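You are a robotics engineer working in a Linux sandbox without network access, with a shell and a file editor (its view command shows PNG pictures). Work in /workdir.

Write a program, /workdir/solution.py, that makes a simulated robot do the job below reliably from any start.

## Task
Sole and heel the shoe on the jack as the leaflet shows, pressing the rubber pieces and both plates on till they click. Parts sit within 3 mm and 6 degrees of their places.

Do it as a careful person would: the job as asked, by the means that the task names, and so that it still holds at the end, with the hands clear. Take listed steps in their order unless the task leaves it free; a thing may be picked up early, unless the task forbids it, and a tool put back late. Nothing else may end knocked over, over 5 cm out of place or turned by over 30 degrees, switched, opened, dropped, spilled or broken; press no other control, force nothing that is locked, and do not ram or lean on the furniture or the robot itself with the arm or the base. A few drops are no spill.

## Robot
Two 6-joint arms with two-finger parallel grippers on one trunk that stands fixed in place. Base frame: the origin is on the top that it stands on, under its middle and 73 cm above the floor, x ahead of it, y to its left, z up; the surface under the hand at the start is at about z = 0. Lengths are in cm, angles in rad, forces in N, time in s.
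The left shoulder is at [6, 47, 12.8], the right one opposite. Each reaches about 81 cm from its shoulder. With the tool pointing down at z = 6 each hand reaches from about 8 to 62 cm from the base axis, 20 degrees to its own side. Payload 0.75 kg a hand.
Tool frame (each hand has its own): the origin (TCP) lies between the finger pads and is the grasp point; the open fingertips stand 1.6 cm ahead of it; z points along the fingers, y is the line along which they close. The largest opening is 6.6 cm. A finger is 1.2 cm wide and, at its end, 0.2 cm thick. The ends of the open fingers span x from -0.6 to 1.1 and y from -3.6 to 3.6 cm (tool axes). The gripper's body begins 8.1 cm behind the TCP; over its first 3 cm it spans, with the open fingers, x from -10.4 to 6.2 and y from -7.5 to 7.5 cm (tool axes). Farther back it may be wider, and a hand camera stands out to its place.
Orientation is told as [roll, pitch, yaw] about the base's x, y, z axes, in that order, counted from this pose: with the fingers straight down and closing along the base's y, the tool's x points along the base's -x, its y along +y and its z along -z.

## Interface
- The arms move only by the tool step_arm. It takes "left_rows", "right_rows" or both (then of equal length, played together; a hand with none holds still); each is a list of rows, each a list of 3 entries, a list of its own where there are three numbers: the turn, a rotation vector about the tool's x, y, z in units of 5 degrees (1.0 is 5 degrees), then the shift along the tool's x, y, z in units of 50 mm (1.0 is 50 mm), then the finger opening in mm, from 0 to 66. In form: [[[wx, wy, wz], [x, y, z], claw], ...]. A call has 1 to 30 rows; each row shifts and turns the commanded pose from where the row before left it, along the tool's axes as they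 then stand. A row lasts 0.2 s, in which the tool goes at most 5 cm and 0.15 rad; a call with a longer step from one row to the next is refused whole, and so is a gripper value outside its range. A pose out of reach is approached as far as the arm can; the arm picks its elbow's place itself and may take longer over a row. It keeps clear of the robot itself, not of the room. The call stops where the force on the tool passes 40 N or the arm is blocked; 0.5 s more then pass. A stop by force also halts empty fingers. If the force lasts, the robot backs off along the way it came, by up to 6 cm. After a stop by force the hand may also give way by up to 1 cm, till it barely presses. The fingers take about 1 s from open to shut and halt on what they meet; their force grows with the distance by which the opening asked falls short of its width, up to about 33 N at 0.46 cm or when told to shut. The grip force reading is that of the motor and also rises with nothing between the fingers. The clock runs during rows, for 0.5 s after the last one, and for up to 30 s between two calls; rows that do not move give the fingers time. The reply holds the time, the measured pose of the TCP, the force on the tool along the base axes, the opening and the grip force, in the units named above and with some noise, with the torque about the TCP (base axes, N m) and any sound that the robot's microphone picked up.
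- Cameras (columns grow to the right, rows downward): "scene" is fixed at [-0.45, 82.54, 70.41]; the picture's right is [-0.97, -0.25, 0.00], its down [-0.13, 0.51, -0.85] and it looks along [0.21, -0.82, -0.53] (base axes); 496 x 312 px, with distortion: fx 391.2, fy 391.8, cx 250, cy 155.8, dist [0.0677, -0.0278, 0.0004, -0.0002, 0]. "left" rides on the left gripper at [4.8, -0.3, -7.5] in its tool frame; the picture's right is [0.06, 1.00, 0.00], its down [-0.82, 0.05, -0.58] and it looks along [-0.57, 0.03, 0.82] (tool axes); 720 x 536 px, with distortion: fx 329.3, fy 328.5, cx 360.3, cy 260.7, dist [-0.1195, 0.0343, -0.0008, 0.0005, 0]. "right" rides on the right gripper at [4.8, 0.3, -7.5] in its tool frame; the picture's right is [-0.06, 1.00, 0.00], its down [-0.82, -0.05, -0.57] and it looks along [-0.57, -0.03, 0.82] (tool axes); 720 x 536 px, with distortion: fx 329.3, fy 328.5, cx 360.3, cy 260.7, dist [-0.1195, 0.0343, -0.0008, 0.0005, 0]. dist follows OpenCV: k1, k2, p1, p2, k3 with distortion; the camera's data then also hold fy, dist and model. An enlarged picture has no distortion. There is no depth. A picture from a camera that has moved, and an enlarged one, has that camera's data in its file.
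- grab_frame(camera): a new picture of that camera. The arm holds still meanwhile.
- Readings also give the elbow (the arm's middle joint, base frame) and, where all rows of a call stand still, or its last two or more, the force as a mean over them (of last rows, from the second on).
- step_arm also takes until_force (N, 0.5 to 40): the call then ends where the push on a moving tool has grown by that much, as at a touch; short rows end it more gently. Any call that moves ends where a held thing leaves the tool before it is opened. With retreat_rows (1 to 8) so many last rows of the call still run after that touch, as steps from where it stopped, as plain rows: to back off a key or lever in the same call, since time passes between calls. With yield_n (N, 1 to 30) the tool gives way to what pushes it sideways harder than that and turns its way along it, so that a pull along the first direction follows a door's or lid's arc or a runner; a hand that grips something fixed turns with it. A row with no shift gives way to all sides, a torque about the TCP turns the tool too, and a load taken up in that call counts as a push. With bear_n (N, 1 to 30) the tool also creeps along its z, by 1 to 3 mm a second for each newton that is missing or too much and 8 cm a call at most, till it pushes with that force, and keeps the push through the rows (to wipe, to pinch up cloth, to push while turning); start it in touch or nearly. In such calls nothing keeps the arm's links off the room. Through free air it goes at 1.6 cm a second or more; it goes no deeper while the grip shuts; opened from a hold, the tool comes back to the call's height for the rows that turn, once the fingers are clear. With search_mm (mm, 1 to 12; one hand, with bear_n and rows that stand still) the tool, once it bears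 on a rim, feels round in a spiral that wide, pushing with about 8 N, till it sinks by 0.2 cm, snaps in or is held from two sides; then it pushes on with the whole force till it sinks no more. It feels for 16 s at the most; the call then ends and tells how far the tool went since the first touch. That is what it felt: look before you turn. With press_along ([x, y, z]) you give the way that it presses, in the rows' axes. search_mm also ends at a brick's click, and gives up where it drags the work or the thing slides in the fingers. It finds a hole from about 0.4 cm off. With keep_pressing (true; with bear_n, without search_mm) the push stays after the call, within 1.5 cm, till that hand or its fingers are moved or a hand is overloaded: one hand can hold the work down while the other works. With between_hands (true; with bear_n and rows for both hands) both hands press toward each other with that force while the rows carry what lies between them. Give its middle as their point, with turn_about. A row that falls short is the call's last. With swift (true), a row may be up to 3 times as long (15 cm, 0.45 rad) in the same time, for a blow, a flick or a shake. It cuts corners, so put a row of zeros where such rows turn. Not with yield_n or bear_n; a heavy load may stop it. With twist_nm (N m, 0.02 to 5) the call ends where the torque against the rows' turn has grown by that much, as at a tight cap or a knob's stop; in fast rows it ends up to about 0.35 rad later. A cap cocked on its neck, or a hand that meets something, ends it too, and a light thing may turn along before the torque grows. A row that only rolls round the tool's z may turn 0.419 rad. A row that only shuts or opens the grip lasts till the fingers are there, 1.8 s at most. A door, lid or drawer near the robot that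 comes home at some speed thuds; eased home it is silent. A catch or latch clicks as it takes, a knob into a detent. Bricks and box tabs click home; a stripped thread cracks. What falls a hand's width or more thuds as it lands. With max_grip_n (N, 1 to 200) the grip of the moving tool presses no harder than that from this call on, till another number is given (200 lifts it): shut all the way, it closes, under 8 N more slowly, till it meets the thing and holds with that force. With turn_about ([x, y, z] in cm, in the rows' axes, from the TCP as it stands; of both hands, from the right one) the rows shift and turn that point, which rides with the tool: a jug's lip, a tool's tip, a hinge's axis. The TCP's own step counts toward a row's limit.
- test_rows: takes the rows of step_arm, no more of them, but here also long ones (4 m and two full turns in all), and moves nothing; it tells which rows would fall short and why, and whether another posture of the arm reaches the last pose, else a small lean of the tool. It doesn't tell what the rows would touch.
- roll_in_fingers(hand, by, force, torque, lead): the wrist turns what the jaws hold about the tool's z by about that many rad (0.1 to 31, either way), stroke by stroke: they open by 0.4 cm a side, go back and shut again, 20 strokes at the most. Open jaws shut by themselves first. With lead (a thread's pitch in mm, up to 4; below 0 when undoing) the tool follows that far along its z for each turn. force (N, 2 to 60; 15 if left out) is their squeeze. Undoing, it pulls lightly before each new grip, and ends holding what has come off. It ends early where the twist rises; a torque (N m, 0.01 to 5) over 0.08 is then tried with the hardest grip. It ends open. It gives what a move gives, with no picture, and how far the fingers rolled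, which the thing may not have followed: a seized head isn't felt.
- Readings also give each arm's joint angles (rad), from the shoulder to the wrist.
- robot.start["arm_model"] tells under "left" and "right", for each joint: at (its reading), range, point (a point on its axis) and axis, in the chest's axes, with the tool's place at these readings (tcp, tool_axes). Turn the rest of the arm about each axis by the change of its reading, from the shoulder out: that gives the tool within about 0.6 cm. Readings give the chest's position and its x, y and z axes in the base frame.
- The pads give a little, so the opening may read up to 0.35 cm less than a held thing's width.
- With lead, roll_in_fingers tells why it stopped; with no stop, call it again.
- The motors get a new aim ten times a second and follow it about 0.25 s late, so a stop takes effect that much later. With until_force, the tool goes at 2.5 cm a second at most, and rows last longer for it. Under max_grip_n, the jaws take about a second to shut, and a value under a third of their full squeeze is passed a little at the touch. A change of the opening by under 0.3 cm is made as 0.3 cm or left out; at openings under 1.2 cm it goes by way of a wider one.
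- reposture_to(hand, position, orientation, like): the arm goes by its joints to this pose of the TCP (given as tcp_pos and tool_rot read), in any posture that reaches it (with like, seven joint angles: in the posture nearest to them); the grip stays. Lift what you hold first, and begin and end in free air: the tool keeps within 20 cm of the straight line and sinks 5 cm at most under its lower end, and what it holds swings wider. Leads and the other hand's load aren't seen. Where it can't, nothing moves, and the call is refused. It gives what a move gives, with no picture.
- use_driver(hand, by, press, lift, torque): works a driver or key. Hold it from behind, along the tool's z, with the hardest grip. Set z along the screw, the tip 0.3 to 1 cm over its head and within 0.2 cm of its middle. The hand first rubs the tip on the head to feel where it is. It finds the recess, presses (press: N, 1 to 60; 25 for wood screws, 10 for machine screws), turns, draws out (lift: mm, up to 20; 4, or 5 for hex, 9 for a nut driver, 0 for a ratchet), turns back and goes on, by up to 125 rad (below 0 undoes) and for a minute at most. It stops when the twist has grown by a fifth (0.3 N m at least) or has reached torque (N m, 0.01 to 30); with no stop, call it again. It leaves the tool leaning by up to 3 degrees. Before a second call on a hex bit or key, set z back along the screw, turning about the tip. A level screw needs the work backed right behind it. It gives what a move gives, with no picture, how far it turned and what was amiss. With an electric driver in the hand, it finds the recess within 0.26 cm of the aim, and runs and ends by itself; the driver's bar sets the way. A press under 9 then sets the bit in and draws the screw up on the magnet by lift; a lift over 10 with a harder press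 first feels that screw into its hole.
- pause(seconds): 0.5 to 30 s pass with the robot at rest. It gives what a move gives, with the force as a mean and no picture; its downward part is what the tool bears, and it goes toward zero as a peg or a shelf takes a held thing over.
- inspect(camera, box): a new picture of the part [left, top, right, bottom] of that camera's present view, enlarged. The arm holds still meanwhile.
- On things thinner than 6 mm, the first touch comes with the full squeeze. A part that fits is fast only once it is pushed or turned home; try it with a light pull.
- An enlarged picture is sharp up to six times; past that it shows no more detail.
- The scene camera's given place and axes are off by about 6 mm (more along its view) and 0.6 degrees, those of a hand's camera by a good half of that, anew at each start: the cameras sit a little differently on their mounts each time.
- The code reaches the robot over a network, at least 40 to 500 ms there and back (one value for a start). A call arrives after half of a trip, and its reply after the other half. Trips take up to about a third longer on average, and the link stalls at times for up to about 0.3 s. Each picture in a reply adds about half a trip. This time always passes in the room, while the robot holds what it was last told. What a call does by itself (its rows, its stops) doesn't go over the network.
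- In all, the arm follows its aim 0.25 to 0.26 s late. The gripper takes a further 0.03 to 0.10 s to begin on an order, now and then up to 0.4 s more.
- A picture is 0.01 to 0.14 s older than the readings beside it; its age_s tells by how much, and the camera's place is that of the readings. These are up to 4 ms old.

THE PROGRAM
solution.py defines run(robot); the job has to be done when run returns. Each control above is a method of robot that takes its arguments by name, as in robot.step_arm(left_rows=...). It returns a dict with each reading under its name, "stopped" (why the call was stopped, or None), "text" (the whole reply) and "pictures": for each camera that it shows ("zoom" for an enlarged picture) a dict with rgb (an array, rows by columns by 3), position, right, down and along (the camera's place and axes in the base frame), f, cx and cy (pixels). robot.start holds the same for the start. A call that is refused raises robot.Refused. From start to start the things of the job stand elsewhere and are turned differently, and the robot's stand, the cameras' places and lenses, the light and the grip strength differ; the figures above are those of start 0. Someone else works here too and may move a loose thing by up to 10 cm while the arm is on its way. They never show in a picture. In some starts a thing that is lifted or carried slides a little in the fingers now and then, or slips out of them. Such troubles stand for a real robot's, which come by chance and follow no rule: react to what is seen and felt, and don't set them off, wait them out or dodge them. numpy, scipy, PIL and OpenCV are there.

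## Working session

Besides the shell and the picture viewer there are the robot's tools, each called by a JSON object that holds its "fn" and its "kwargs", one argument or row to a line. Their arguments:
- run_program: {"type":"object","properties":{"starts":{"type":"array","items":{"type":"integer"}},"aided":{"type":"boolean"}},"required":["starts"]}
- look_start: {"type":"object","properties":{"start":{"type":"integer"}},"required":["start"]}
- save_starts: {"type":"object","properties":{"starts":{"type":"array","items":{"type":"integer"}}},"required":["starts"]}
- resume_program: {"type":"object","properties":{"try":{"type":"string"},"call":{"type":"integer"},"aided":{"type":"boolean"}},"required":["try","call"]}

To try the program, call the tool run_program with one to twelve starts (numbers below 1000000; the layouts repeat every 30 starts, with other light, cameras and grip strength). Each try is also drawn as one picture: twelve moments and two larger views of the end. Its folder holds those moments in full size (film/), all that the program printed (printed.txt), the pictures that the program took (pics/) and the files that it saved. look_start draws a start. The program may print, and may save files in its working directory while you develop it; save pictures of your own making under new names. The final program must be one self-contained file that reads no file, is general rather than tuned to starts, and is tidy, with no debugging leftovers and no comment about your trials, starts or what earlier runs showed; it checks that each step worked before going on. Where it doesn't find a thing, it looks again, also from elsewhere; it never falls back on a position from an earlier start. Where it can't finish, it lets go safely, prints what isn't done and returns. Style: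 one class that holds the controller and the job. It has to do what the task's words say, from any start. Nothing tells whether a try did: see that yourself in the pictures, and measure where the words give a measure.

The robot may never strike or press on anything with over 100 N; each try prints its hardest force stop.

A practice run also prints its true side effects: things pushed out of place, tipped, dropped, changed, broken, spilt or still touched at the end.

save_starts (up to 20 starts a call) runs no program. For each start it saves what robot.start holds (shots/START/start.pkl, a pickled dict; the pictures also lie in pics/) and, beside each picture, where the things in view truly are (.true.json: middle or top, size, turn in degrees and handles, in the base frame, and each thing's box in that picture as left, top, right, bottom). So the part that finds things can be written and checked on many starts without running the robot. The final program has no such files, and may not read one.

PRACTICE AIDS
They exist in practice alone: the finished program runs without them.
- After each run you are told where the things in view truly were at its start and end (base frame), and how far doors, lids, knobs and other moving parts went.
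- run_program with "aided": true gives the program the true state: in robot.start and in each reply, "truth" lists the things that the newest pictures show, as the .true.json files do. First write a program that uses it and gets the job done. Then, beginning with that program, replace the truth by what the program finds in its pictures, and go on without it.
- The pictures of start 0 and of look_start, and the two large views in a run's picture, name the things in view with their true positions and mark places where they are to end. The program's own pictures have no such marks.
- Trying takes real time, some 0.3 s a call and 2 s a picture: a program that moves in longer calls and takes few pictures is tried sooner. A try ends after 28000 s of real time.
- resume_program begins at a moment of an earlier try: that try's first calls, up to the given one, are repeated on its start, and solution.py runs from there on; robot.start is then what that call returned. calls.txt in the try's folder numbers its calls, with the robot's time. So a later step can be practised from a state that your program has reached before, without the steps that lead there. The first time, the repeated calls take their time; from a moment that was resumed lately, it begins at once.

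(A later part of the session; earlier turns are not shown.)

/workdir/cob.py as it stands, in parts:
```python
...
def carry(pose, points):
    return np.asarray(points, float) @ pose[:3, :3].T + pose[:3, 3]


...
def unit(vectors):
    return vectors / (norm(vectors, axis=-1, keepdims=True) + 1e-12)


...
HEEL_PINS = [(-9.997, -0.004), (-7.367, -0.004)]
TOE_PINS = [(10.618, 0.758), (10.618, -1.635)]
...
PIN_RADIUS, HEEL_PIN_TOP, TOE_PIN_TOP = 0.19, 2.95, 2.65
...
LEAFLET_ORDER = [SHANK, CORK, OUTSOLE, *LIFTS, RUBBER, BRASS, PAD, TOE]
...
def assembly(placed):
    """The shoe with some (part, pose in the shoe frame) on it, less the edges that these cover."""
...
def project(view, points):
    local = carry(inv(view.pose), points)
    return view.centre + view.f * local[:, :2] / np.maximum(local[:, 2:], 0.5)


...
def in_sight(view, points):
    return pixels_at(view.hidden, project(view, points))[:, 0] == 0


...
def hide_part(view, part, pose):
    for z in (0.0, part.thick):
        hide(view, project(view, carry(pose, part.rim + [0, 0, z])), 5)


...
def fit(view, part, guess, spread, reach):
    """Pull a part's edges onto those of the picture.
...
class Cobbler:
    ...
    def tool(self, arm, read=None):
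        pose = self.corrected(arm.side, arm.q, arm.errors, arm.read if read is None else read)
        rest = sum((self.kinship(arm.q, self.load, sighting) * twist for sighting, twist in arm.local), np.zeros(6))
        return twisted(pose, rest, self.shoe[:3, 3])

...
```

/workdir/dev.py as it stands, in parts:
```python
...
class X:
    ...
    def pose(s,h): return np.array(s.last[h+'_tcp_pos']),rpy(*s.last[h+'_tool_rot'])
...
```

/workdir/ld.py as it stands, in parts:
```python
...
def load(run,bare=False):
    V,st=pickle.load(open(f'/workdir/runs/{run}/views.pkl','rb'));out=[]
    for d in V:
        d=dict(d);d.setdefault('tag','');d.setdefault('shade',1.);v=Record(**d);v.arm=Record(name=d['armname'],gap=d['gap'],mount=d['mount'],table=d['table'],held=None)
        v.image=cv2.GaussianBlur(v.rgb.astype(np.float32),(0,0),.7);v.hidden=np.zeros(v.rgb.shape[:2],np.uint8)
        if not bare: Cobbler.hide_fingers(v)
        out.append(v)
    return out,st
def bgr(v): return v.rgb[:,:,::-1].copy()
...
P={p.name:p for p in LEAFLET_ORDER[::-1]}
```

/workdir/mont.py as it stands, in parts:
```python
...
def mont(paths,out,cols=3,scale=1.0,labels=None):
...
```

```bash
cd /workdir && sed -n 290,570p src/e_job2.py; cat src/x_first.py; cat hook.py; cat build.py ed.py lg.sh sv.py ck.py
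```

```text
                seen = in_sight(self.imagine(arm, tool), carry(self.shoe, points)) @ weight / weight.sum()
                found.append((0.035 * norm([x, y, z]) - seen, q))
        return (q for _, q in sorted(found, key=lambda entry: entry[0])
                if self.clearance(arm, q, blocks, held=arm.held) > 1.0)

    def over(self, arm, seat, height):
        """The tool's pose that brings the held part so high over a seat."""
        tool = self.shoe @ shift(z=height) @ seat @ inv(arm.held.pose)
        if not in_range(self.joints_for(arm, tool), -0.03):
            raise Halt(f"the {arm.held.part.name} cannot be brought to its place as it is held")
        return tool

    def hover(self, arm, seat, height):
        """Bring the held part over a seat, and measure both again until the part has stopped sliding."""
        for _ in range(3):
            self.glide(arm, self.over(arm, seat, height), rest=1)
            before = arm.held.pose
            self.take_aim(arm, seat)
            if departure(arm.held.part, arm.held.pose, before) < 0.4:
                return

    def drop_in(self, arm, seat):
        """Hold a part just over its hollow, true to a fraction of a millimetre."""
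        part = arm.held.part
        self.hover(arm, seat, part.thick + 0.5)
        tips = carry(seat @ inv(arm.held.pose), [(-0.5, 0, 0), (0.5, 0, 0)])
        height = 0.1 + max(part.thick, (rise(tips[:, 0]) - tips[:, 2]).max())
        miss = self.settle(arm, self.over(arm, seat, height), carry(self.shoe, seat[:3, 3]),
                           [0.02, 0.02, 0.04 / part.size, 0.035, 0.035, 0.08])
        self.say("drop", height, miss)

    def thread(self, arm, seat):
        """Lower the held part onto its pins, or its pegs into their holes, trying a little aside where they miss."""
        part = arm.held.part
        entry, places = part.entries[0]
        places = np.c_[places, np.full(2, seat[2, 3] + part.height(places[0][0] - seat[0, 3]))]
        pivot = carry(self.shoe, places.mean(axis=0) + [0, 0, entry])
        tolerance = [0.02, 0.02, 0.004 if part is OUTSOLE else 0.02, 0.05, 0.05, 0.15]
        for aside in ASIDES:
            trial = shift(*aside) @ seat
            self.hover(arm, trial, entry + 0.4)
            miss = self.settle(arm, self.over(arm, trial, entry + 0.25), pivot, tolerance, 6)
            self.lower(arm, self.over(arm, trial, max(entry - 0.7, -0.08)))
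            self.take_aim(arm, seat)
            motion = inv(self.shoe) @ self.tool(arm) @ arm.held.pose @ inv(seat)
            left = carry(motion, places) - places
            self.say("thread", aside, "miss %.1f entry %.2f" % (miss, entry), left.ravel())
            if left[:, 2].max() < entry - min(0.5 * entry, 0.35):
                break
        else:
            raise Halt(f"the {part.name} did not go onto its pins")
        if entry > 0.7:
            guided = shift(*left.mean(axis=0)[:2]) @ seat
            if part is OUTSOLE:
                self.hover(arm, guided, 1.4)
                self.settle(arm, self.over(arm, guided, 1.3), pivot, [0.02, 0.01, 0.003, 0.1, 0.1, 0.2], 4)
            self.lower(arm, self.over(arm, guided, 0.1))
        self.relax(arm)

    def place(self, arm, seat):
        """Set the held part in its seat and let go of it."""
        part = arm.held.part
        entry = part.thick if part.sunk else part.entries[0][0]
        for q in itertools.islice(self.lookouts(arm, seat, entry + 1.8), 4):
            self.travel(arm, q)
            if self.take_aim(arm, seat):
                break
        else:
            raise Halt("the shoe was not seen")
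        self.glide(arm, self.over(arm, seat, entry + 1.5), 2.5)
        if part.sunk:
            self.drop_in(arm, seat)
        else:
            self.thread(arm, seat)
        self.let_go(arm)

    # ------------------------------------------------------------------------ making it sit

    def astray(self, thing):
        """How far a thing is from its seat."""
        return departure(thing.part, thing.pose, self.shoe @ self.seat_of(thing.part))

    def inspect_seat(self, arm, thing):
        """Measure how a part lies at its seat, against the shoe in the same picture."""
        part, seat = thing.part, self.shoe @ self.seat_of(thing.part)
        view = self.photo(arm, carry(seat, part.rim + 2.5 * unit(part.rim * [1, 1, 0])))
        spread = [0.02] * 3 + [0.25, 0.25, 0.1]
        shape = Record(**{**vars(part), "thick": 0.0}) if part.sunk else part
        top = shift(z=part.thick - shape.thick)
        result = polish(view, shape, judge(view, shape, seat @ top, spread, 0.3), spread)
        self.say("seat", view.n, part.name, "sup %.2f merit %.2f colour %.2f" % (result.support, result.merit, result.colour))
        if result.support < 0.55 or result.colour < 0.15:
            self.forget(thing)
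            raise Halt(f"the {part.name} is not in its seat")
        found = inv(view.tool) @ result.pose @ inv(top)
        hide_part(view, part, view.tool @ found)
        self.check_shoe(view)
        thing.pose, thing.view = view.tool @ found, None
        self.say("   lies", twist_between(self.shoe @ self.seat_of(part), thing.pose, seat[:3, 3]), "astray %.2f" % self.astray(thing))

    def poise(self, thing, touches):
        """Bring the best placed hand over a part in its seat, and look at the part from there.

        touches are sets of holds that correspond one by one. Gives the arm and, for each set,
        the tool's pose in the shoe frame.
        """
        seat = self.seat_of(thing.part)
        blocks = [TABLE] + self.standing(thing)
        costs = sum(holds.cost + self.efforts(holds, self.shoe @ seat, blocks, holds.up[:, 2] > 0.8, 0.15) for holds in touches)
        side, k = np.unravel_index(costs.argmin(), costs.shape)
        if np.isinf(costs.min()):
            raise Halt(f"the {thing.part.name} cannot be reached in its seat")
        arm, tools = self.arms[side], [seat @ holds.tool[k] for holds in touches]
        self.say("poise", arm.name, "cost %.2f" % costs.min(), tools[0][:3, 2])
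        self.park(self.other(arm))
        arm.opening = OPEN
        self.travel(arm, self.joints_for(arm, self.shoe @ shift(z=3.0) @ tools[0]))
        self.inspect_seat(arm, thing)
        return arm, tools

    def comb(self, thing):
        """Shut the fingers gently just over a seated part's face, which pushes home an edge that stands proud.

        Where they catch the part by both sides, they ease it toward its middle. True once they pass freely.
        """
        part = thing.part
        touches = [holds_of(part, [line], part.thick + 0.14, np.arange(-0.48, 0.5, 0.12)) for line in part.combs]
        arm, tools = self.poise(thing, touches)
        opening, free = min(touches[0].width[0] + 1.6, OPEN), 0
        for tool in itertools.islice(itertools.cycle(tools), 8):
            arm.opening = opening
            self.glide(arm, self.shoe @ shift(z=0.9) @ tool, 1.5, rest=1)
            self.glide(arm, self.shoe @ shift(z=0.1) @ tool, rest=1)
            miss = self.settle(arm, self.shoe @ tool, carry(self.shoe, tool[:3, 3]), [0.012, 0.04, 0.03, 0.1, 0.1, 0.05], 5)
            self.grip(arm, 0.0, max_grip_n=5)
            free = free + 1 if arm.gap < 0.5 else 0
            self.say("comb", "miss %.1f gap" % miss, arm.gap, twist_between(self.shoe @ tool, self.tool(arm), carry(self.shoe, tool[:3, 3])))
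            if not free and part.sunk:
                inward = 0.25 * np.sign(part.seat[0, 3] - tool[0, 3])
                self.glide(arm, self.shoe @ shift(inward, 0, part.slope(tool[0, 3] - part.seat[0, 3]) * inward) @ tool,
                           sway=SWAY, rest=1, learn=False)
            self.grip(arm, opening if not free else arm.gap + 1.0, max_grip_n=200)
            self.glide(arm, shift(z=0.9) @ self.tool(arm), 1.5)
            if free == len(tools):
                break
        arm.opening = OPEN
        self.glide(arm, shift(z=2.2) @ self.tool(arm), 2.0)
        self.inspect_seat(arm, thing)
        return free == len(tools)

    def press(self, thing):
        """Press a part down with the shut fingertips, harder step by step; true if it clicks."""
        part = thing.part
        holds = holds_of(part, [(*part.press, k * np.pi / 4) for k in range(4)], part.thick, (-0.24, -0.12, 0, 0.12, 0.24))
        holds.tool[:, :2, 3] = part.press - part.seat[:2, 3]
        holds.cost, holds.width = 3 * (1 + holds.tool[:, 2, 2]), 0 * holds.width
        arm, (tool,) = self.poise(thing, [holds])
        tool = self.shoe @ tool
        self.grip(arm, 0.0)
        self.glide(arm, shift(z=0.9) @ tool, rest=1)
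        self.settle(arm, shift(z=0.8) @ tool, tool[:3, 3], [0.03] * 3 + [0.12, 0.12, 0.3])
        for depth in np.arange(0.0, 3.1, 0.3):
            moved = self.glide(arm, shift(z=-depth) @ tool, 0.4, learn=False)
            self.say("press", depth, twist_between(tool, self.tool(arm), tool[:3, 3]), arm.force)
            if "click" in self.sounds or not moved:
                break
        self.glide(arm, shift(z=3.0) @ tool, 2.0)
        self.grip(arm, OPEN)
        self.inspect_seat(arm, thing)
        return "click" in self.sounds

    def make_fast(self, arm, thing):
        """Finish a part that lies at its seat; true if it then sits as it should."""
        part = thing.part
        if part.combs:
            return self.comb(thing) and self.astray(thing) < 0.6
        if part.press:
            return self.press(thing)
        self.inspect_seat(arm or self.look_at(thing.pose[:3, 3], 16, 0.4), thing)
        return self.astray(thing) < 0.35

    # ------------------------------------------------------------------------ the job

    def move(self, thing, aside=False):
        """Bring a thing one stage on: to its seat, to where it can be better taken, or out of the way.

        Where another thing lies on it, that one is moved instead. Gives the arm that did it.
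        """
        plan = self.approach(thing, aside)
        if not aside and (plan is None or thing.support < 0.72) and thing.pose[2, 3] < SEAT_HEIGHT - 3:
            for other in self.neighbours(thing):
                return self.move(other, True)
        if plan is None:
            raise Halt(f"there is no hold on the {thing.part.name}")
        # A hold that comes to nothing is less likely to be chosen the next time.
        thing.holds.cost += 0.2 * np.exp(-np.square(thing.holds.tool - plan.tool).sum(axis=(1, 2)))
        self.pick(thing, plan)
        if plan.seat is None:
            self.put_down(plan.arm, plan.goal @ plan.tool, plan.dragged)
        else:
            self.place(plan.arm, plan.seat)
        return plan.arm

    def recover(self):
        """After a halt: put back what is still held, open the hands and lift them clear."""
        for arm in self.arms:
            try:
                if arm.held is not None:
                    self.glide(arm, shift(z=3) @ self.tool(arm))
                    self.put_down(arm, arm.held.origin)
            except Halt as why:
                self.say("recover", why)
                if arm.held is not None:
                    self.lose(arm)
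            try:
                if self.clearance(arm, arm.q, self.blocks(arm)) < 2.5:
                    self.grip(arm, arm.gap + 1.0 if arm.opening == 0 else arm.opening, max_grip_n=200)
                    self.glide(arm, shift(z=3) @ self.tool(arm))
                self.grip(arm, OPEN, max_grip_n=200)
            except Halt as why:
                self.say("recover", why)

    def fit_on(self, thing):
        """Bring a thing to its seat and make it sit, going again from wherever a mishap leaves it."""
        part, unseated, trouble = thing.part, False, None
        self.sounds = ""
        for _ in range(14):
            try:
                self.seek(thing)
                arm = None
                if unseated or self.astray(thing) > 1.2:
                    arm, unseated = self.move(thing), False
                if self.astray(thing) <= 1.2:
                    if self.make_fast(arm, thing):
                        break
                    unseated = not part.sunk
                    raise Halt(f"the {part.name} does not sit")
            except Halt as why:
                self.say("HALT", why)
                trouble = why
                self.recover()
                if isinstance(why, Missing):
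                    self.uncover(why)
        else:
            raise Halt(str(trouble))
        seat = self.seat_of(part)
        thing.done, thing.pose = True, self.shoe @ seat
        self.placed.append((part, seat))
        self.assembly = assembly(self.placed)

    def uncover(self, why):
        """Only the outsole is large enough to hide a thing; move it once, or else give up."""
        outsole = self.things[LEAFLET_ORDER.index(OUTSOLE)]
        if outsole.done or outsole.pose is None or self.uncovered:
            raise why
        self.uncovered = True
        self.move(outsole, True)

    def get_ready(self):
        self.find_shoe()
        self.learn_arms()
        self.find_leaflet()
        self.find_boards(self.survey(SPOTS[:6]))

    def work(self):
        try:
            self.get_ready()
            for thing in self.things:
                self.fit_on(thing)
        except Halt as why:
            left = ", ".join(thing.part.name for thing in self.things if not thing.done)
            print(f"Stopped because {why}. Not fitted: {left}.")
        else:
            print("All parts are on the shoe, and the rubber pieces and plates have clicked.")
        self.recover()
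        for arm in self.arms:
            try:
                self.park(arm)
            except Halt as why:
                print(f"Not parked: {why}.")


import sys; sys.path.insert(0,'/workdir')
import hook,traceback
def run(robot):
    c=hook.wrap(Cobbler,globals())(robot);c.upto=11
    try:
        if not c.resumed: c.get_ready()
        else: c.upto=11;exec(c.extra)
        for t in c.things[:c.upto]:
            if not t.done: c.fit_on(t)
        c.checkpoint('end')
        c.recover();[c.park(a) for a in c.arms]
        print('finished')
    except Exception: hook.log(traceback.format_exc());print('failed',[t.part.name for t in c.things if not t.done][:1])
    finally: c.save()
"""dev only: logging wrapper around the solution's class"""
import pickle,time,numpy as np,cv2,os,json,traceback,sys
np.set_printoptions(precision=3,suppress=True,linewidth=200)
def log(*a):
    with open('log.txt','a') as f: print(*a,file=f)
def pack(view):
    d=dict(vars(view));a=d.pop('arm');d['armname']=a.name;d['gap']=a.gap;d['mount']=a.mount;d['table']=a.table;d['held']=None if a.held is None else (a.held.part.name,a.held.pose)
    d['image']=None;d['hidden']=None
    return d
class Spy:
    def __init__(s,robot): s._r=robot;s.calls=0;s.time=0;s.pic=None;s.truth=robot.start.get('truth');s.start=robot.start;s.Refused=robot.Refused;s.npic=0
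    def __getattr__(s,n):
        f=getattr(s._r,n)
        def g(**k):
            s.calls+=1
            o=f(**k)
            s.time=o.get('time',s.time)
            if o.get('pictures'): s.pic=list(o['pictures'].values())[0];s.npic+=1
            if o.get('truth'): s.truth=o['truth']
            extra=[l for l in o['text'].split('\n') if not l.startswith(('time','left_','right_','chest')) and 'joints allow' not in l]
            if extra and n not in('inspect','grab_frame'): log(f'   [{s.calls} t={s.time}]',n,extra)
            return o
        return g
def shared(G):
    return {**{f'p{k}':p for k,p in enumerate(G['LEAFLET_ORDER'])},'shoe':G['SHOE'],'board':G['BOARD']}
def patch(s,G):
    for t in s.things:
        t.holds=G['holds_of'](t.part,t.part.grips,t.part.bite)
        for k,v in dict(last=None,support=0.).items(): vars(t).setdefault(k,v)
    vars(s).setdefault('uncovered',False)
    if 'posts' not in s.furniture:
        B=s.furniture['boards'];s.furniture['boards']=[b for b in B if b[1][0]>10];s.furniture['posts']=[b for b in B if b[1][0]<10]
def wrap(cls,G):
    class Dev(cls):
        def __init__(s,robot):
            s.views=[];s.t0=time.time();spy=Spy(robot)
            if 'left' in robot.start.get('pictures',{}) and robot.start['time']<.1: super().__init__(spy);s.resumed=False;return
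            import glob
            tag=os.getcwd().split('_start')[1].split('_')[0];src=[l.split() for l in open('/workdir/resume.txt') if l.split()[0].split('_start')[1].split('_')[0]==tag][-1];s.extra=' '.join(src[2:])
            U=pickle.Unpickler(open(f'/workdir/runs/{src[0]}/ck_{src[1]}.pkl','rb'));S=shared(G)
            U.persistent_load=lambda k:S.get(k)
            d=U.load();spy.calls=d.pop('calls');vars(s).update(d);s.robot=spy;s.resumed=True
            patch(s,G)
            s.assembly=G['assembly'](s.placed);s.note(robot.start)
        def checkpoint(s,tag=''):
            s.note(s.robot.pause(seconds=.5)) if tag=='pause' else None
            d={k:v for k,v in vars(s).items() if k not in('robot','views','t0','assembly','resumed','extra')};d['calls']=s.robot.calls
            ids={id(v):k for k,v in shared(G).items()};ids.update({id(t.holds):'x' for t in s.things});keep={id(a.lens['rgb']) for a in s.arms}
            P=pickle.Pickler(open(f'ck_{s.robot.calls}.pkl','wb'))
            P.persistent_id=lambda o:ids.get(id(o)) or ('x' if isinstance(o,np.ndarray) and o.size>100000 and id(o) not in keep else None)
            P.dump(d);s.say('CHECKPOINT',s.robot.calls,tag)
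        def say(s,*a): log(f'[{s.robot.calls} t={s.robot.time:.0f} r={time.time()-s.t0:.0f}]',*a)
        def photo(s,*a,**k):
            v=super().photo(*a,**k);v.n=len(s.views);v.rgb=s.robot.pic['rgb'];v.truth=s.robot.truth;v.call=s.robot.calls
            d=pack(v);d['shoe']=s.shoe;d['placed']=[([id(q) for q in G['LEAFLET_ORDER']].index(id(p)),m) for p,m in s.placed];d['things']=[t.pose for t in s.things];s.views.append(d);return v
        def fit_on(s,thing):
            s.checkpoint(thing.part.name);return super().fit_on(thing)
        def save(s):
            st=dict(shoe=s.shoe,arms=[{k:v for k,v in vars(a).items() if k not in('held','local')} for a in s.arms],sightings=[{**vars(x),'arm':x.arm.name} for x in s.sightings])
            pickle.dump((s.views,st),open('views.pkl','wb'))
    return Dev
import sys,glob
parts=[open(p).read() for p in sorted(glob.glob('/workdir/src/[a-e]_*.py'))]
core=''.join(parts)
open('/workdir/cob.py','w').write(core)
tail=open(f'/workdir/src/{sys.argv[1]}.py').read() if len(sys.argv)>1 else None
if tail is not None: open('/workdir/solution.py','w').write(core+tail)
def sub(path,old,new,count=1):
    path='/workdir/src/'+path;s=open(path).read();assert s.count(old)>=1,(path,old);open(path,'w').write(s.replace(old,new,count))
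def between(path,a,b,new):
    path='/workdir/src/'+path;s=open(path).read();i=s.index(a);j=s.index(b,i);open(path,'w').write(s[:i]+new+s[j:])
A,B,C,D,E,F='a_base.py','b_shapes.py','c_vision.py','d_control.py','e_job.py','e_job2.py'
#!/bin/bash
# lg.sh run from_call to_call [exclude]
awk -v a=$2 -v b=$3 '{ if (match($0,/\[[0-9]+ /)) {n=substr($0,RSTART+1,RLENGTH-2)+0}; if (n>=a && n<=b) print }' /workdir/runs/$1/log.txt | grep -Ev "${4:-   now|  settle}" | sed -E 's/ t=[0-9.]+( r=[0-9]+)?//; s/ +/ /g; s/\b0\./\./g; s/([0-9]\.[0-9]{3})[0-9]+/\1/g; s/(\.[0-9]{3})[0-9]+/\1/g' | cut -c1-200
"""sv.py run n n n ... : montage of views with the believed poses"""
from ld import *
from mont import mont
import sys
def show(v,dots=True):
    im=bgr(v)
    if dots:
        A=assembly([(LEAFLET_ORDER[k],m) for k,m in v.placed]);draw(im,v,A,v.shoe,(0,255,0))
        if v.held: draw(im,v,P[v.held[0]],v.tool@v.held[1],(0,0,255))
        for p,m in zip(LEAFLET_ORDER,v.things):
            if m is not None and m[2,3]<10 and carry(inv(v.pose),m[:3,3])[2]>2: draw(im,v,p,m,(255,0,0))
        for u in project(v,carry(v.tool,finger_model(v.gap).marks)): cv2.circle(im,tuple(int(x) for x in u),1,(0,255,255),-1)
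    return im
if __name__=='__main__':
    V,st=load(sys.argv[1]);N=sys.argv[2:]
    mont([show(V[int(n.rstrip('r'))],not n.endswith('r')) for n in N],'v/a.png',2 if len(N)<5 else 3,1 if len(N)<5 else .85,N)
"""load a checkpoint offline"""
import pickle,numpy as np,cob,hook
from cob import *
def ck(run,n):
    G=vars(cob);U=pickle.Unpickler(open(f'/workdir/runs/{run}/ck_{n}.pkl','rb'));S=hook.shared(G);U.persistent_load=lambda k:S.get(k)
    d=U.load();c=Cobbler.__new__(Cobbler);vars(c).update(d);c.say=lambda *a:print(*a)
    hook.patch(c,G)
    c.assembly=assembly(c.placed);return c
```

```bash
cd /workdir && cat ld.py mont.py && ./lg.sh 022_start2 155 400 | head -120
```

```text
import pickle,cv2,numpy as np,glob
from cob import *
np.set_printoptions(precision=3,suppress=True,linewidth=200)
def load(run,bare=False):
    V,st=pickle.load(open(f'/workdir/runs/{run}/views.pkl','rb'));out=[]
    for d in V:
        d=dict(d);d.setdefault('tag','');d.setdefault('shade',1.);v=Record(**d);v.arm=Record(name=d['armname'],gap=d['gap'],mount=d['mount'],table=d['table'],held=None)
        v.image=cv2.GaussianBlur(v.rgb.astype(np.float32),(0,0),.7);v.hidden=np.zeros(v.rgb.shape[:2],np.uint8)
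        if not bare: Cobbler.hide_fingers(v)
        out.append(v)
    return out,st
def bgr(v): return v.rgb[:,:,::-1].copy()
def draw(im,v,part,pose,col=(0,0,255),s=1,off=(0,0)):
    p,_,_=edges(part,carry(inv(pose),v.pose[:3,3]),v.f)
    for u in (project(v,carry(pose,p))-off+.5)*s-.5: cv2.circle(im,tuple(int(x) for x in np.round(np.clip(u,-1e4,1e4)*8)),6,col,-1,cv2.LINE_AA,3)
    return im
def crop(v,part,pose,size=400,margin=1.25,dots=True,more=()):
    u=project(v,carry(pose,part.rim));c=(u.min(0)+u.max(0))/2;h=np.ptp(u,axis=0).max()/2*margin+6;s=size/2/h
    im=cv2.warpAffine(bgr(v),np.array([[s,0,-(c[0]-h)*s+s/2-.5],[0,s,-(c[1]-h)*s+s/2-.5]]),(size,size),flags=cv2.INTER_CUBIC)
    if dots:
        draw(im,v,part,pose,(0,0,255),s,c-h)
        for p2,q in more: draw(im,v,p2,q,(0,255,0),s,c-h)
    return im
def rectify(v,plane,half,scale):
    size=(int(2*half[0]*scale),int(2*half[1]*scale))
    sheet=plane@shift(-half[0],half[1],0)@np.diag([1/scale,-1/scale,1,1])
    warp=np.array([[v.f,0,v.centre[0]],[0,v.f,v.centre[1]],[0,0,1]])@(inv(v.pose)@sheet)[:3,[0,1,3]]
    return cv2.warpPerspective(bgr(v),warp,size,flags=cv2.INTER_CUBIC|cv2.WARP_INVERSE_MAP)
def grid(im,half,scale,step=1,col=(0,200,0)):
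    o=im.copy()
    for x in np.arange(-50,50,step):
        u=int(round((x+half[0])*scale));cv2.line(o,(u,0),(u,9999),col,1);cv2.putText(im,'%g'%x,(u+1,10),0,.35,(0,0,255));cv2.putText(o,'%g'%x,(u+1,10),0,.35,(0,0,255))
        u=int(round((half[1]-x)*scale));cv2.line(o,(0,u),(9999,u),col,1);cv2.putText(im,'%g'%x,(0,u-1),0,.35,(0,0,255));cv2.putText(o,'%g'%x,(0,u-1),0,.35,(0,0,255))
    return cv2.addWeighted(im,.6,o,.4,0)
def table(v):
    X=np.array([(x,y,0) for x in range(8,50,2) for y in range(-56,58,2)],float)
    return np.median(tone(pixels_at(v.image,project(v,X[in_sight(v,X)]))[:,0]),0)
def load15(run):
    V,st=load(run);tr={(t['name'],tuple(t['centre'])):t for v in V for t in v.truth or []}
    d=st['shoe'][:3,3]-[*[t for t in tr.values() if t['name']=='lasted shoe'][0]['centre'][:2],13.35]
    for v in V: v.table=np.median([table(w) for w in V if w.tag=='survey' and w.arm.name==v.arm.name],0)
    return V,d
P={p.name:p for p in LEAFLET_ORDER[::-1]}
import sys,cv2,numpy as np
def mont(paths,out,cols=3,scale=1.0,labels=None):
    ims=[cv2.imread(p) if isinstance(p,str) else p for p in paths]
    ims=[cv2.resize(i,None,fx=scale,fy=scale,interpolation=cv2.INTER_AREA if scale<1 else cv2.INTER_CUBIC) for i in ims]
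    h=max(i.shape[0] for i in ims); w=max(i.shape[1] for i in ims)
    rows=(len(ims)+cols-1)//cols
    M=np.zeros((rows*h,cols*w,3),np.uint8)
    for k,i in enumerate(ims):
        r,c=divmod(k,cols); M[r*h:r*h+i.shape[0],c*w:c*w+i.shape[1]]=i
        if labels: cv2.putText(M,str(labels[k]),(c*w+3,r*h+16),0,0.55,(0,0,255),2)
    cv2.imwrite(out,M)
[211] CHECKPOINT 211 tan heel lift
[211] plan tan heel lift right cost .19 tilt 7 [2.685 .07 .16 ] w 5.94 
[211] route 3 .00
[213] examine 0 tan heel lift merit .85 sup .87 seen 1.00 [ 24.818 -39.56 1.755] slant .3
[213] route 2 .00
[215] examine 1 tan heel lift merit .87 sup .89 seen .89 [ 24.801 -39.552 1.759] slant .3
[215] route 2 .00
[217] examine 2 tan heel lift merit .79 sup .83 seen .89 [ 24.822 -39.541 1.736] slant .1
[219] lower [-.006 .002 .002 .023 .047 -.032] [ .7 -1. 6.2]
[219] at part [-.006 .002 .002 .023 .047 -.032] [ .7 -1. 6.2]
[220] gripped 5.82 5.935 [ .001 -.001 .004 -.002 . .02 ] [ .6 -1. 9.3]
 [221] step_arm ['stopped in row 6 (right hand): the held thing left the tool; the commanded pose is now the measured one']
[221] HALT the tan heel lift has slipped out
[224] route 2 .00
[226] assign tan heel lift .92 [ 25.29 -39.72 1.612] 1
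[226] plan tan heel lift right cost .19 tilt 14 [2.571 .065 .219] w 5.94 
[226] route 2 .00
[228] examine 4 tan heel lift merit .80 sup .90 seen .92 [ 25.297 -39.649 1.734] slant .3
[228] route 2 .00
[230] examine 5 tan heel lift merit .81 sup .91 seen .93 [ 25.283 -39.617 1.704] slant .4
[230] route 2 .00
[232] examine 6 tan heel lift merit .75 sup .86 seen 1.00 [ 25.282 -39.618 1.727] slant .2
[234] lower [-.002 -.001 -. .096 -.002 .116] [-.9 -1. 5. ]
[234] at part [-.002 -.001 -. .096 -.002 .116] [-.9 -1. 5. ]
[235] gripped 5.86 5.935 [ .002 .002 . -.013 .011 .018] [ .5 -.1 5.5]
[236] route 2 .00
[238] hold 7 sup .91 seen .87 [ .003 -.006 .029 -.114 .001 .014]
[238] shoe 7 sup .76 seen .53 [-. .026 -.004 .117 -.064 -.044]
[241] hold 8 sup .90 seen .88 [-. . . -.007 .001 . ]
[241] shoe 8 sup .80 seen .16 [ .024 .012 .005 -.025 -.049 -.023]
[243] lower [-.018 .01 -. .017 .007 -.801] [ 7.8 11.9 8.2]
[244] hold 9 sup .91 seen .88 [ . -.011 . -.003 .002 .01 ]
[244] shoe 9 sup .70 seen .16 [-. .025 .014 .067 .016 .017]
[244] thread (0, 0) miss .8 entry 1.95 [ .031 -.03 2.144 .03 -.03 2.068]
[246] hold 10 sup .90 seen .88 [ . -.001 . -.001 . .001]
[246] shoe 10 sup .81 seen .18 [ .025 .011 .004 -.003 -.062 -.025]
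[251] lower [-.011 .001 .003 .141 -.04 -.012] [11.1 23.4 3.9]
[252] hold 11 sup .87 seen .84 [-.001 -.113 -.001 -.026 -.002 .059]
[252] shoe 11 sup .78 seen .14 [ .022 -.007 .018 -.184 -.113 .172]
[252] thread (0, 0) miss .8 entry 1.95 [-.064 -.139 1.67 -.084 -.142 1.348]
[254] hold 12 sup .90 seen .88 [ .001 .113 -. -.02 -.005 -.052]
[254] shoe 12 sup .78 seen .16 [ .023 -.005 .015 -.191 -.143 .189]
[256] hold 13 sup .85 seen .88 [ .001 .018 -.001 -.015 -.003 -.009]
[256] shoe 13 sup .77 seen .15 [ .018 -.015 .018 -.186 -.096 .156]
[263] lower [-.002 .002 .001 -.053 -.102 -.071] [2.7 5. 6.4]
[264] hold 14 sup .88 seen .88 [ .001 .004 . -.055 -.002 .015]
[264] shoe 14 sup .78 seen .15 [ .008 .012 .009 .004 -.057 .102]
[264] thread (.1, 0) miss 2.6 entry 1.95 [-.058 .059 1.31 -.058 .054 1.317]
[265] lower [ .005 -.001 .002 -.035 -.01 .065] [1. 7.3 6.8]
[270] seat 15 tan heel lift sup .87 merit .83 colour .86
[270] shoe 15 sup .96 seen .11 [-.006 -.003 .001 -.017 .03 .031]
[270] lies [ .001 . . -.047 -.027 .013] astray .06
[270] CHECKPOINT 270 brown heel lift
[270] plan brown heel lift right cost .18 tilt 14 [2.571 .065 .219] w 5.94 
[270] route 3 .00
[272] examine 16 brown heel lift merit .84 sup .91 seen .93 [ 23.653 -30.351 1.759] slant .3
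[272] route 2 .00
[274] examine 17 brown heel lift merit .81 sup .88 seen .92 [ 23.662 -30.375 1.724] slant .1
[274] route 2 .00
[276] examine 18 brown heel lift merit .81 sup .90 seen 1.00 [ 23.627 -30.338 1.72 ] slant .1
[278] lower [-.002 .003 -.001 .141 -.116 .083] [.7 .9 5.6]
[278] at part [-.002 .003 -.001 .141 -.116 .083] [.7 .9 5.6]
[279] gripped 5.89 5.935 [ . . -. .02 .011 .03 ] [-.1 -.3 9.3]
[280] route 3 .00
[282] hold 19 sup .92 seen .87 [ .005 -.005 .034 -.144 .014 .022]
[282] shoe 19 sup .75 seen .49 [-.032 .005 .002 .007 .233 -.021]
[285] hold 20 sup .88 seen .88 [ . -.001 .001 -.003 .003 .005]
[285] shoe 20 sup .78 seen .15 [-.009 .008 .005 .03 -.056 .07 ]
[287] lower [-.002 .002 .002 -.045 -.093 .162] [ 1.2 -.9 2.4]
[288] hold 21 sup .85 seen .87 [-.001 -.002 -. .002 -.003 -.004]
[288] shoe 21 sup .91 seen .13 [-.017 -.001 -.001 .026 .045 .009]
[288] thread (0, 0) miss .9 entry 1.45 [-.091 .053 .609 -.091 .05 .597]
[289] lower [ . .002 -.004 -.049 -.061 .099] [ 4.8 5.9 12. ]
[294] seat 22 brown heel lift sup .89 merit .69 colour .44
[294] shoe 22 sup .97 seen .11 [-.001 -.002 -.001 .048 .031 .032]
[294] lies [ .003 .001 .003 .016 .092 -.004] astray .11
[294] CHECKPOINT 294 tan heel lift
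[294] plan tan heel lift right cost .17 tilt 14 [2.571 .065 .219] w 5.94 
[294] route 3 .00
[296] examine 23 tan heel lift merit .77 sup .86 seen .97 [ 32.983 -29.278 1.713] slant .4
[296] route 2 .00
[298] examine 24 tan heel lift merit .80 sup .86 seen .95 [ 33.004 -29.265 1.681] slant .4
[298] route 2 .00
[300] examine 25 tan heel lift merit .80 sup .86 seen 1.00 [ 32.992 -29.253 1.734] slant .3
[302] lower [ .004 .002 -. -.015 -.097 -.01 ] [. . 4.6]
[302] at part [ .004 .002 -. -.015 -.097 -.01 ] [. . 4.6]
[303] gripped 5.87 5.935 [-.005 -.003 -.001 -.002 -.034 .134] [-2.9 -1.2 2.3]
[304] route 3 .00
[306] hold 26 sup .88 seen .88 [ .005 -.004 .019 -.103 .006 -.081]
[306] shoe 26 sup .86 seen .45 [ .002 .003 .005 -.009 .043 -.001]
[309] hold 27 sup .88 seen .88 [ .001 .001 .002 -.001 .007 -.011]
[309] shoe 27 sup .90 seen .15 [-.016 -.006 .001 -.03 .111 -.032]
[312] lower [-.009 .004 .003 -.031 -.047 -.147] [-4.5 -7.9 -2.6]
[313] hold 28 sup .88 seen .88 [-.001 .002 -.001 .003 -.003 -.011]
[313] shoe 28 sup .91 seen .13 [-.016 -.032 .009 -.102 -.001 -.039]
[313] thread (0, 0) miss .9 entry .95 [-.041 .042 .434 -.041 .037 .415]
[314] lower [-.008 -. .001 .01 -.01 -.104] [-4.1 -7.6 -2.5]
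[319] seat 29 tan heel lift sup .84 merit .81 colour .89
[319] shoe 29 sup .90 seen .12 [ .005 -.037 .011 -.177 -.039 -.016]
[319] lies [ .001 . . -.038 -.024 .007] astray .05
[319] CHECKPOINT 319 rubber heel piece
[319] plan rubber heel piece right cost .20 tilt 14 [2.571 .065 .269] w 5.94 
[319] route 3 .00
[321] examine 30 rubber heel piece merit .87 sup .89 seen 1.00 [ 25.892 -48.739 1.716] slant .5
[321] route 2 .00
[323] examine 31 rubber heel piece merit .84 sup .87 seen 1.00 [ 25.88 -48.748 1.704] slant .1
[323] route 2 .00
[325] examine 32 rubber heel piece merit .80 sup .86 seen 1.00 [ 25.889 -48.713 1.718] slant .4
[327] lower [ .004 .006 -.005 -.094 .021 -.052] [ 1. -1.6 6. ]
[327] at part [ .004 .006 -.005 -.094 .021 -.052] [ 1. -1.6 6. ]
[328] gripped 5.38 5.935 [-.003 -.001 .006 -.008 -.057 .059] [-.7 -.1 8. ]
[328] HALT the fingers missed the rubber heel piece
[332] plan rubber heel piece right cost .24 tilt 14 [2.571 .065 .269] w 5.94 
[332] route 2 .00
[334] examine 33 rubber heel piece merit .84 sup .87 seen .92 [ 25.94 -48.549 1.671] slant .3
[334] route 2 .00
[336] examine 34 rubber heel piece merit .82 sup .84 seen .93 [ 25.95 -48.587 1.69 ] slant .1
[336] route 2 .00
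[338] examine 35 rubber heel piece merit .81 sup .87 seen 1.00 [ 25.936 -48.549 1.675] slant .2
[342] lower [ .002 .001 .003 -.063 .054 -.053] [ .2 -1. 4.6]
```

```bash
cd /workdir && python sv.py 022_start2 7 8 9r 26
```

```text
(no output)
```

View /workdir/v/a.png

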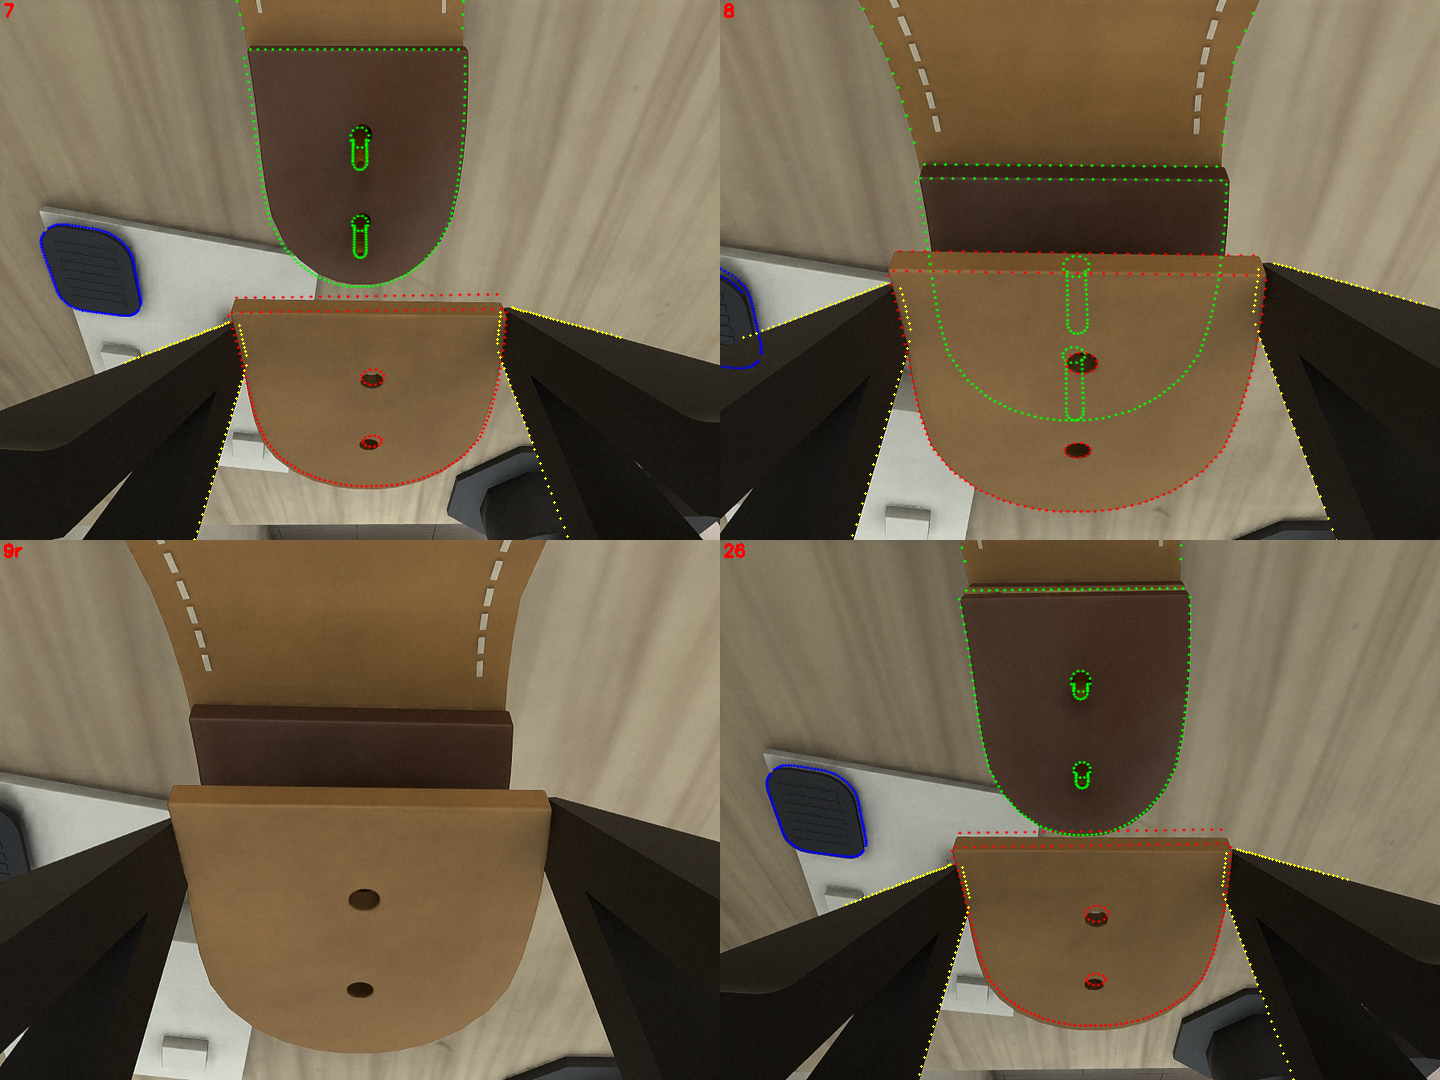

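```bash
cd /workdir && cat > pinfit.py <<'E'
from ld import *
from mont import mont
import cob,sys
def cone_edges(foot, top, eye, tip=.09, taper=.2):
    ray = unit((top - eye) * [1, 1, 0])
    across = np.cross(ray, [0, 0, 1])
    angle = np.linspace(0, np.pi, 5)[:, None]
    yield (top + tip * (np.cos(angle) * across + np.sin(angle) * ray), np.cos(angle) * ray - np.sin(angle) * across, np.ones(5))
    drops = np.outer(np.arange(taper, (top - foot)[2] - 0.1, 0.15), [0, 0, 1])
    for sign in (-1, 1):
        yield top + sign * PIN_RADIUS * across - drops, unit(drops), np.ones(len(drops))
ims=[]
for run in sys.argv[1:]:
    V,st=load(run)
    for v in V:
        A=assembly([(LEAFLET_ORDER[k],m) for k,m in v.placed]) if hasattr(v,'placed') else assembly([])
        if len(getattr(v,'placed',[]))>3: continue
        if v.held: hide_part(v,P[v.held[0]],v.tool@v.held[1])
        B=Record(**{**vars(A),'pins':[]})
        sh=v.shoe if hasattr(v,'shoe') else st['shoe']
        r=fit(v,B,sh,[.003]*3+[.3]*3,.3);r=fit(v,B,r.pose,[.003]*3+[.3]*3,.1)
        if r.support<.7 or r.seen<.35: continue
        for k,(x,y) in enumerate(HEEL_PINS+TOE_PINS):
            T=3.1 if k<2 else 2.8
            p=carry(r.pose,[(x,y,T)]);d=p[0]-v.pose[:3,3];el=np.degrees(np.arccos(-unit(d)[2]))
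            if not in_sight(v,p)[0] or el<28 or v.f/norm(d)<28: continue
            u=project(v,p)[0];h=.6*v.f/norm(d);s=100/h
            im=cv2.warpAffine(bgr(v),np.array([[s,0,-(u[0]-h)*s+s/2-.5],[0,s,-(u[1]-h)*s+s/2-.5]]),(200,200),flags=cv2.INTER_CUBIC)
            for pts,_,_ in cone_edges(np.array([x,y,T-.8]),np.array([x,y,T]),carry(inv(r.pose),v.pose[:3,3])):
                for w in (project(v,carry(r.pose,pts))-(u-h)+.5)*s-.5: cv2.circle(im,tuple(int(a) for a in w),1,(0,0,255),-1)
            cv2.putText(im,f'{k} {el:.0f} {v.f/norm(d):.0f}',(2,14),0,.5,(255,0,0),1);ims.append((k>1,-el*v.f/norm(d),im))
ims.sort(key=lambda e:e[:2]);print(len(ims))
mont([i[2] for i in ims if not i[0]][:14]+[i[2] for i in ims if i[0]][:14],'v/a.png',7)
E
ls runs; python pinfit.py 021_start0 020_start0 020_start2 019_start8 022_start2
```

```text
002_start1
004_start0
005_start0
006_start0
007_start0
008_start0
009_start0
010_start1
010_start2
010_start3
012_start1
013_start0
013_start4
014_start11
014_start12
014_start16
014_start18
014_start20
014_start3
014_start5
014_start8
015_start11
015_start16
015_start18
015_start20
015_start3
015_start36
015_start47
015_start5
015_start8
015_start9
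016_start0
016_start1
017_start0
018_start0
018_start8
019_start0
019_start8
020_start0
020_start2
021_start0
022_start2Traceback (most recent call last):
  File "/workdir/pinfit.py", line 14, in <module>
    V,st=load(run)
         ~~~~^^^^^
  File "/workdir/ld.py", line 5, in load
    V,st=pickle.load(open(f'/workdir/runs/{run}/views.pkl','rb'));out=[]
                     ~~~~^^^^^^^^^^^^^^^^^^^^^^^^^^^^^^^^^^^^^^^
FileNotFoundError: [Errno 2] No such file or directory: '/workdir/runs/019_start8/views.pkl'
```

View /workdir/v/a.png

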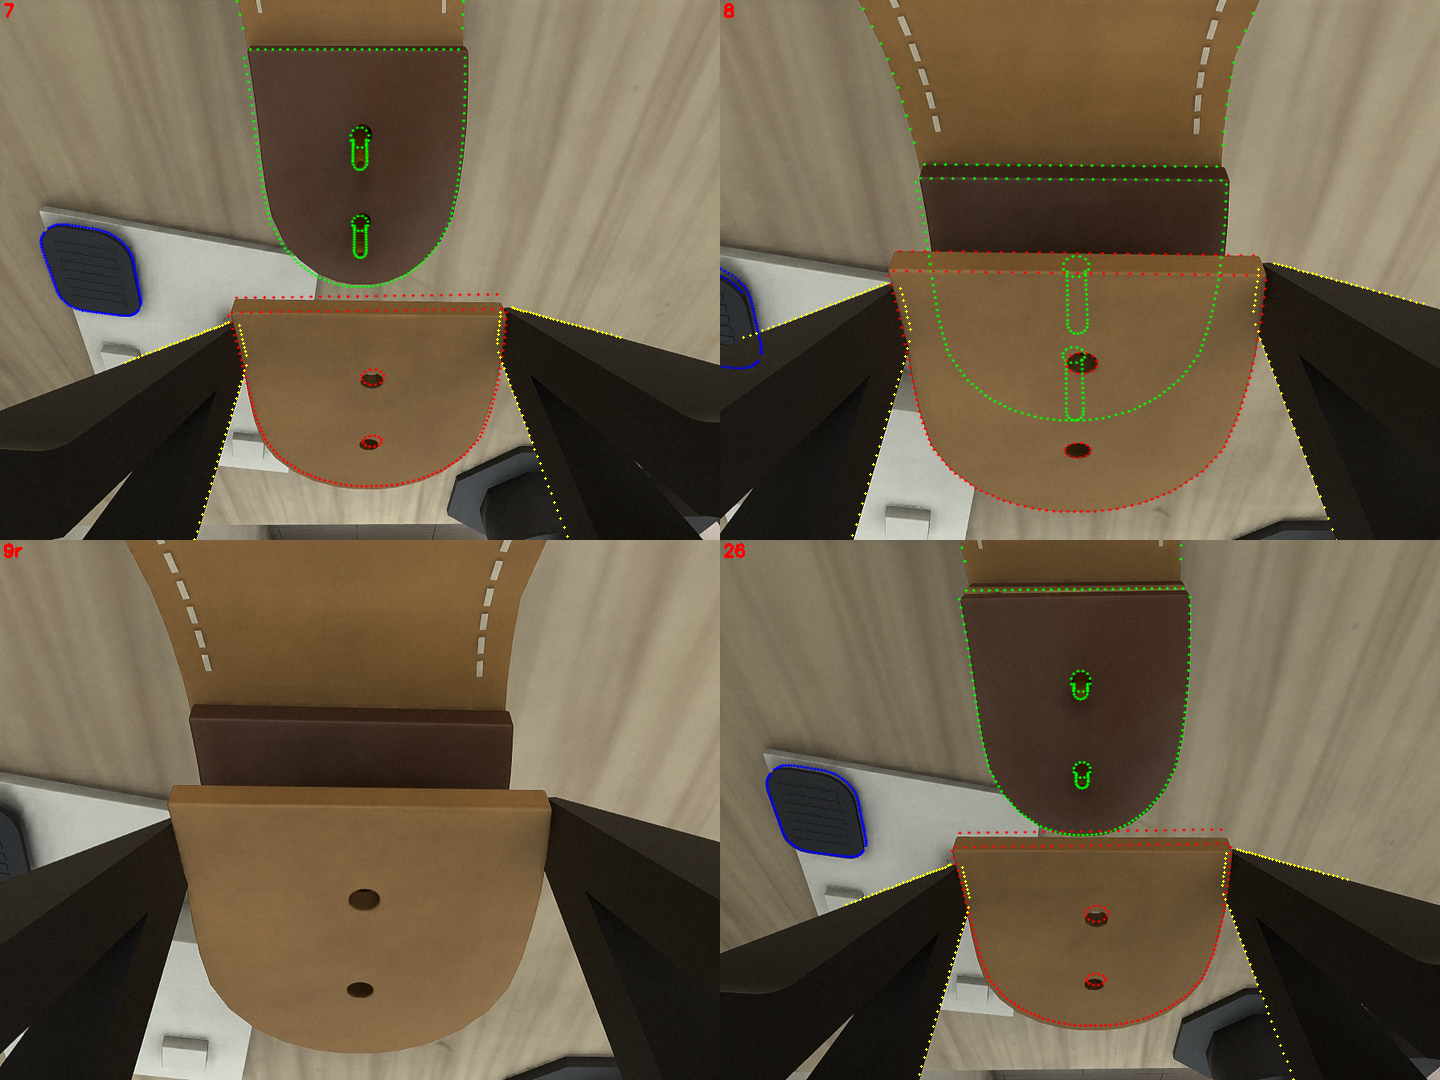

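```bash
cd /workdir && python pinfit.py 021_start0 020_start0 020_start2 018_start8 018_start0 016_start0
```

```text
Traceback (most recent call last):
  File "/workdir/pinfit.py", line 14, in <module>
    V,st=load(run)
         ~~~~^^^^^
  File "/workdir/ld.py", line 5, in load
    V,st=pickle.load(open(f'/workdir/runs/{run}/views.pkl','rb'));out=[]
                     ~~~~^^^^^^^^^^^^^^^^^^^^^^^^^^^^^^^^^^^^^^^
FileNotFoundError: [Errno 2] No such file or directory: '/workdir/runs/018_start8/views.pkl'
```

```bash
cd /workdir && ls runs/*/views.pkl; python pinfit.py $(ls runs/01[6-9]*/views.pkl runs/02[01]*/views.pkl | cut -d/ -f2)
```

```text
runs/013_start0/views.pkl
runs/013_start4/views.pkl
runs/014_start11/views.pkl
runs/014_start12/views.pkl
runs/014_start16/views.pkl
runs/014_start18/views.pkl
runs/014_start20/views.pkl
runs/014_start3/views.pkl
runs/014_start5/views.pkl
runs/014_start8/views.pkl
runs/015_start11/views.pkl
runs/015_start16/views.pkl
runs/015_start18/views.pkl
runs/015_start20/views.pkl
runs/015_start3/views.pkl
runs/015_start36/views.pkl
runs/015_start47/views.pkl
runs/015_start5/views.pkl
runs/015_start8/views.pkl
runs/015_start9/views.pkl
runs/016_start0/views.pkl
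runs/016_start1/views.pkl
runs/017_start0/views.pkl
runs/020_start0/views.pkl
runs/020_start2/views.pkl
runs/021_start0/views.pkl
runs/022_start2/views.pkl
11
```

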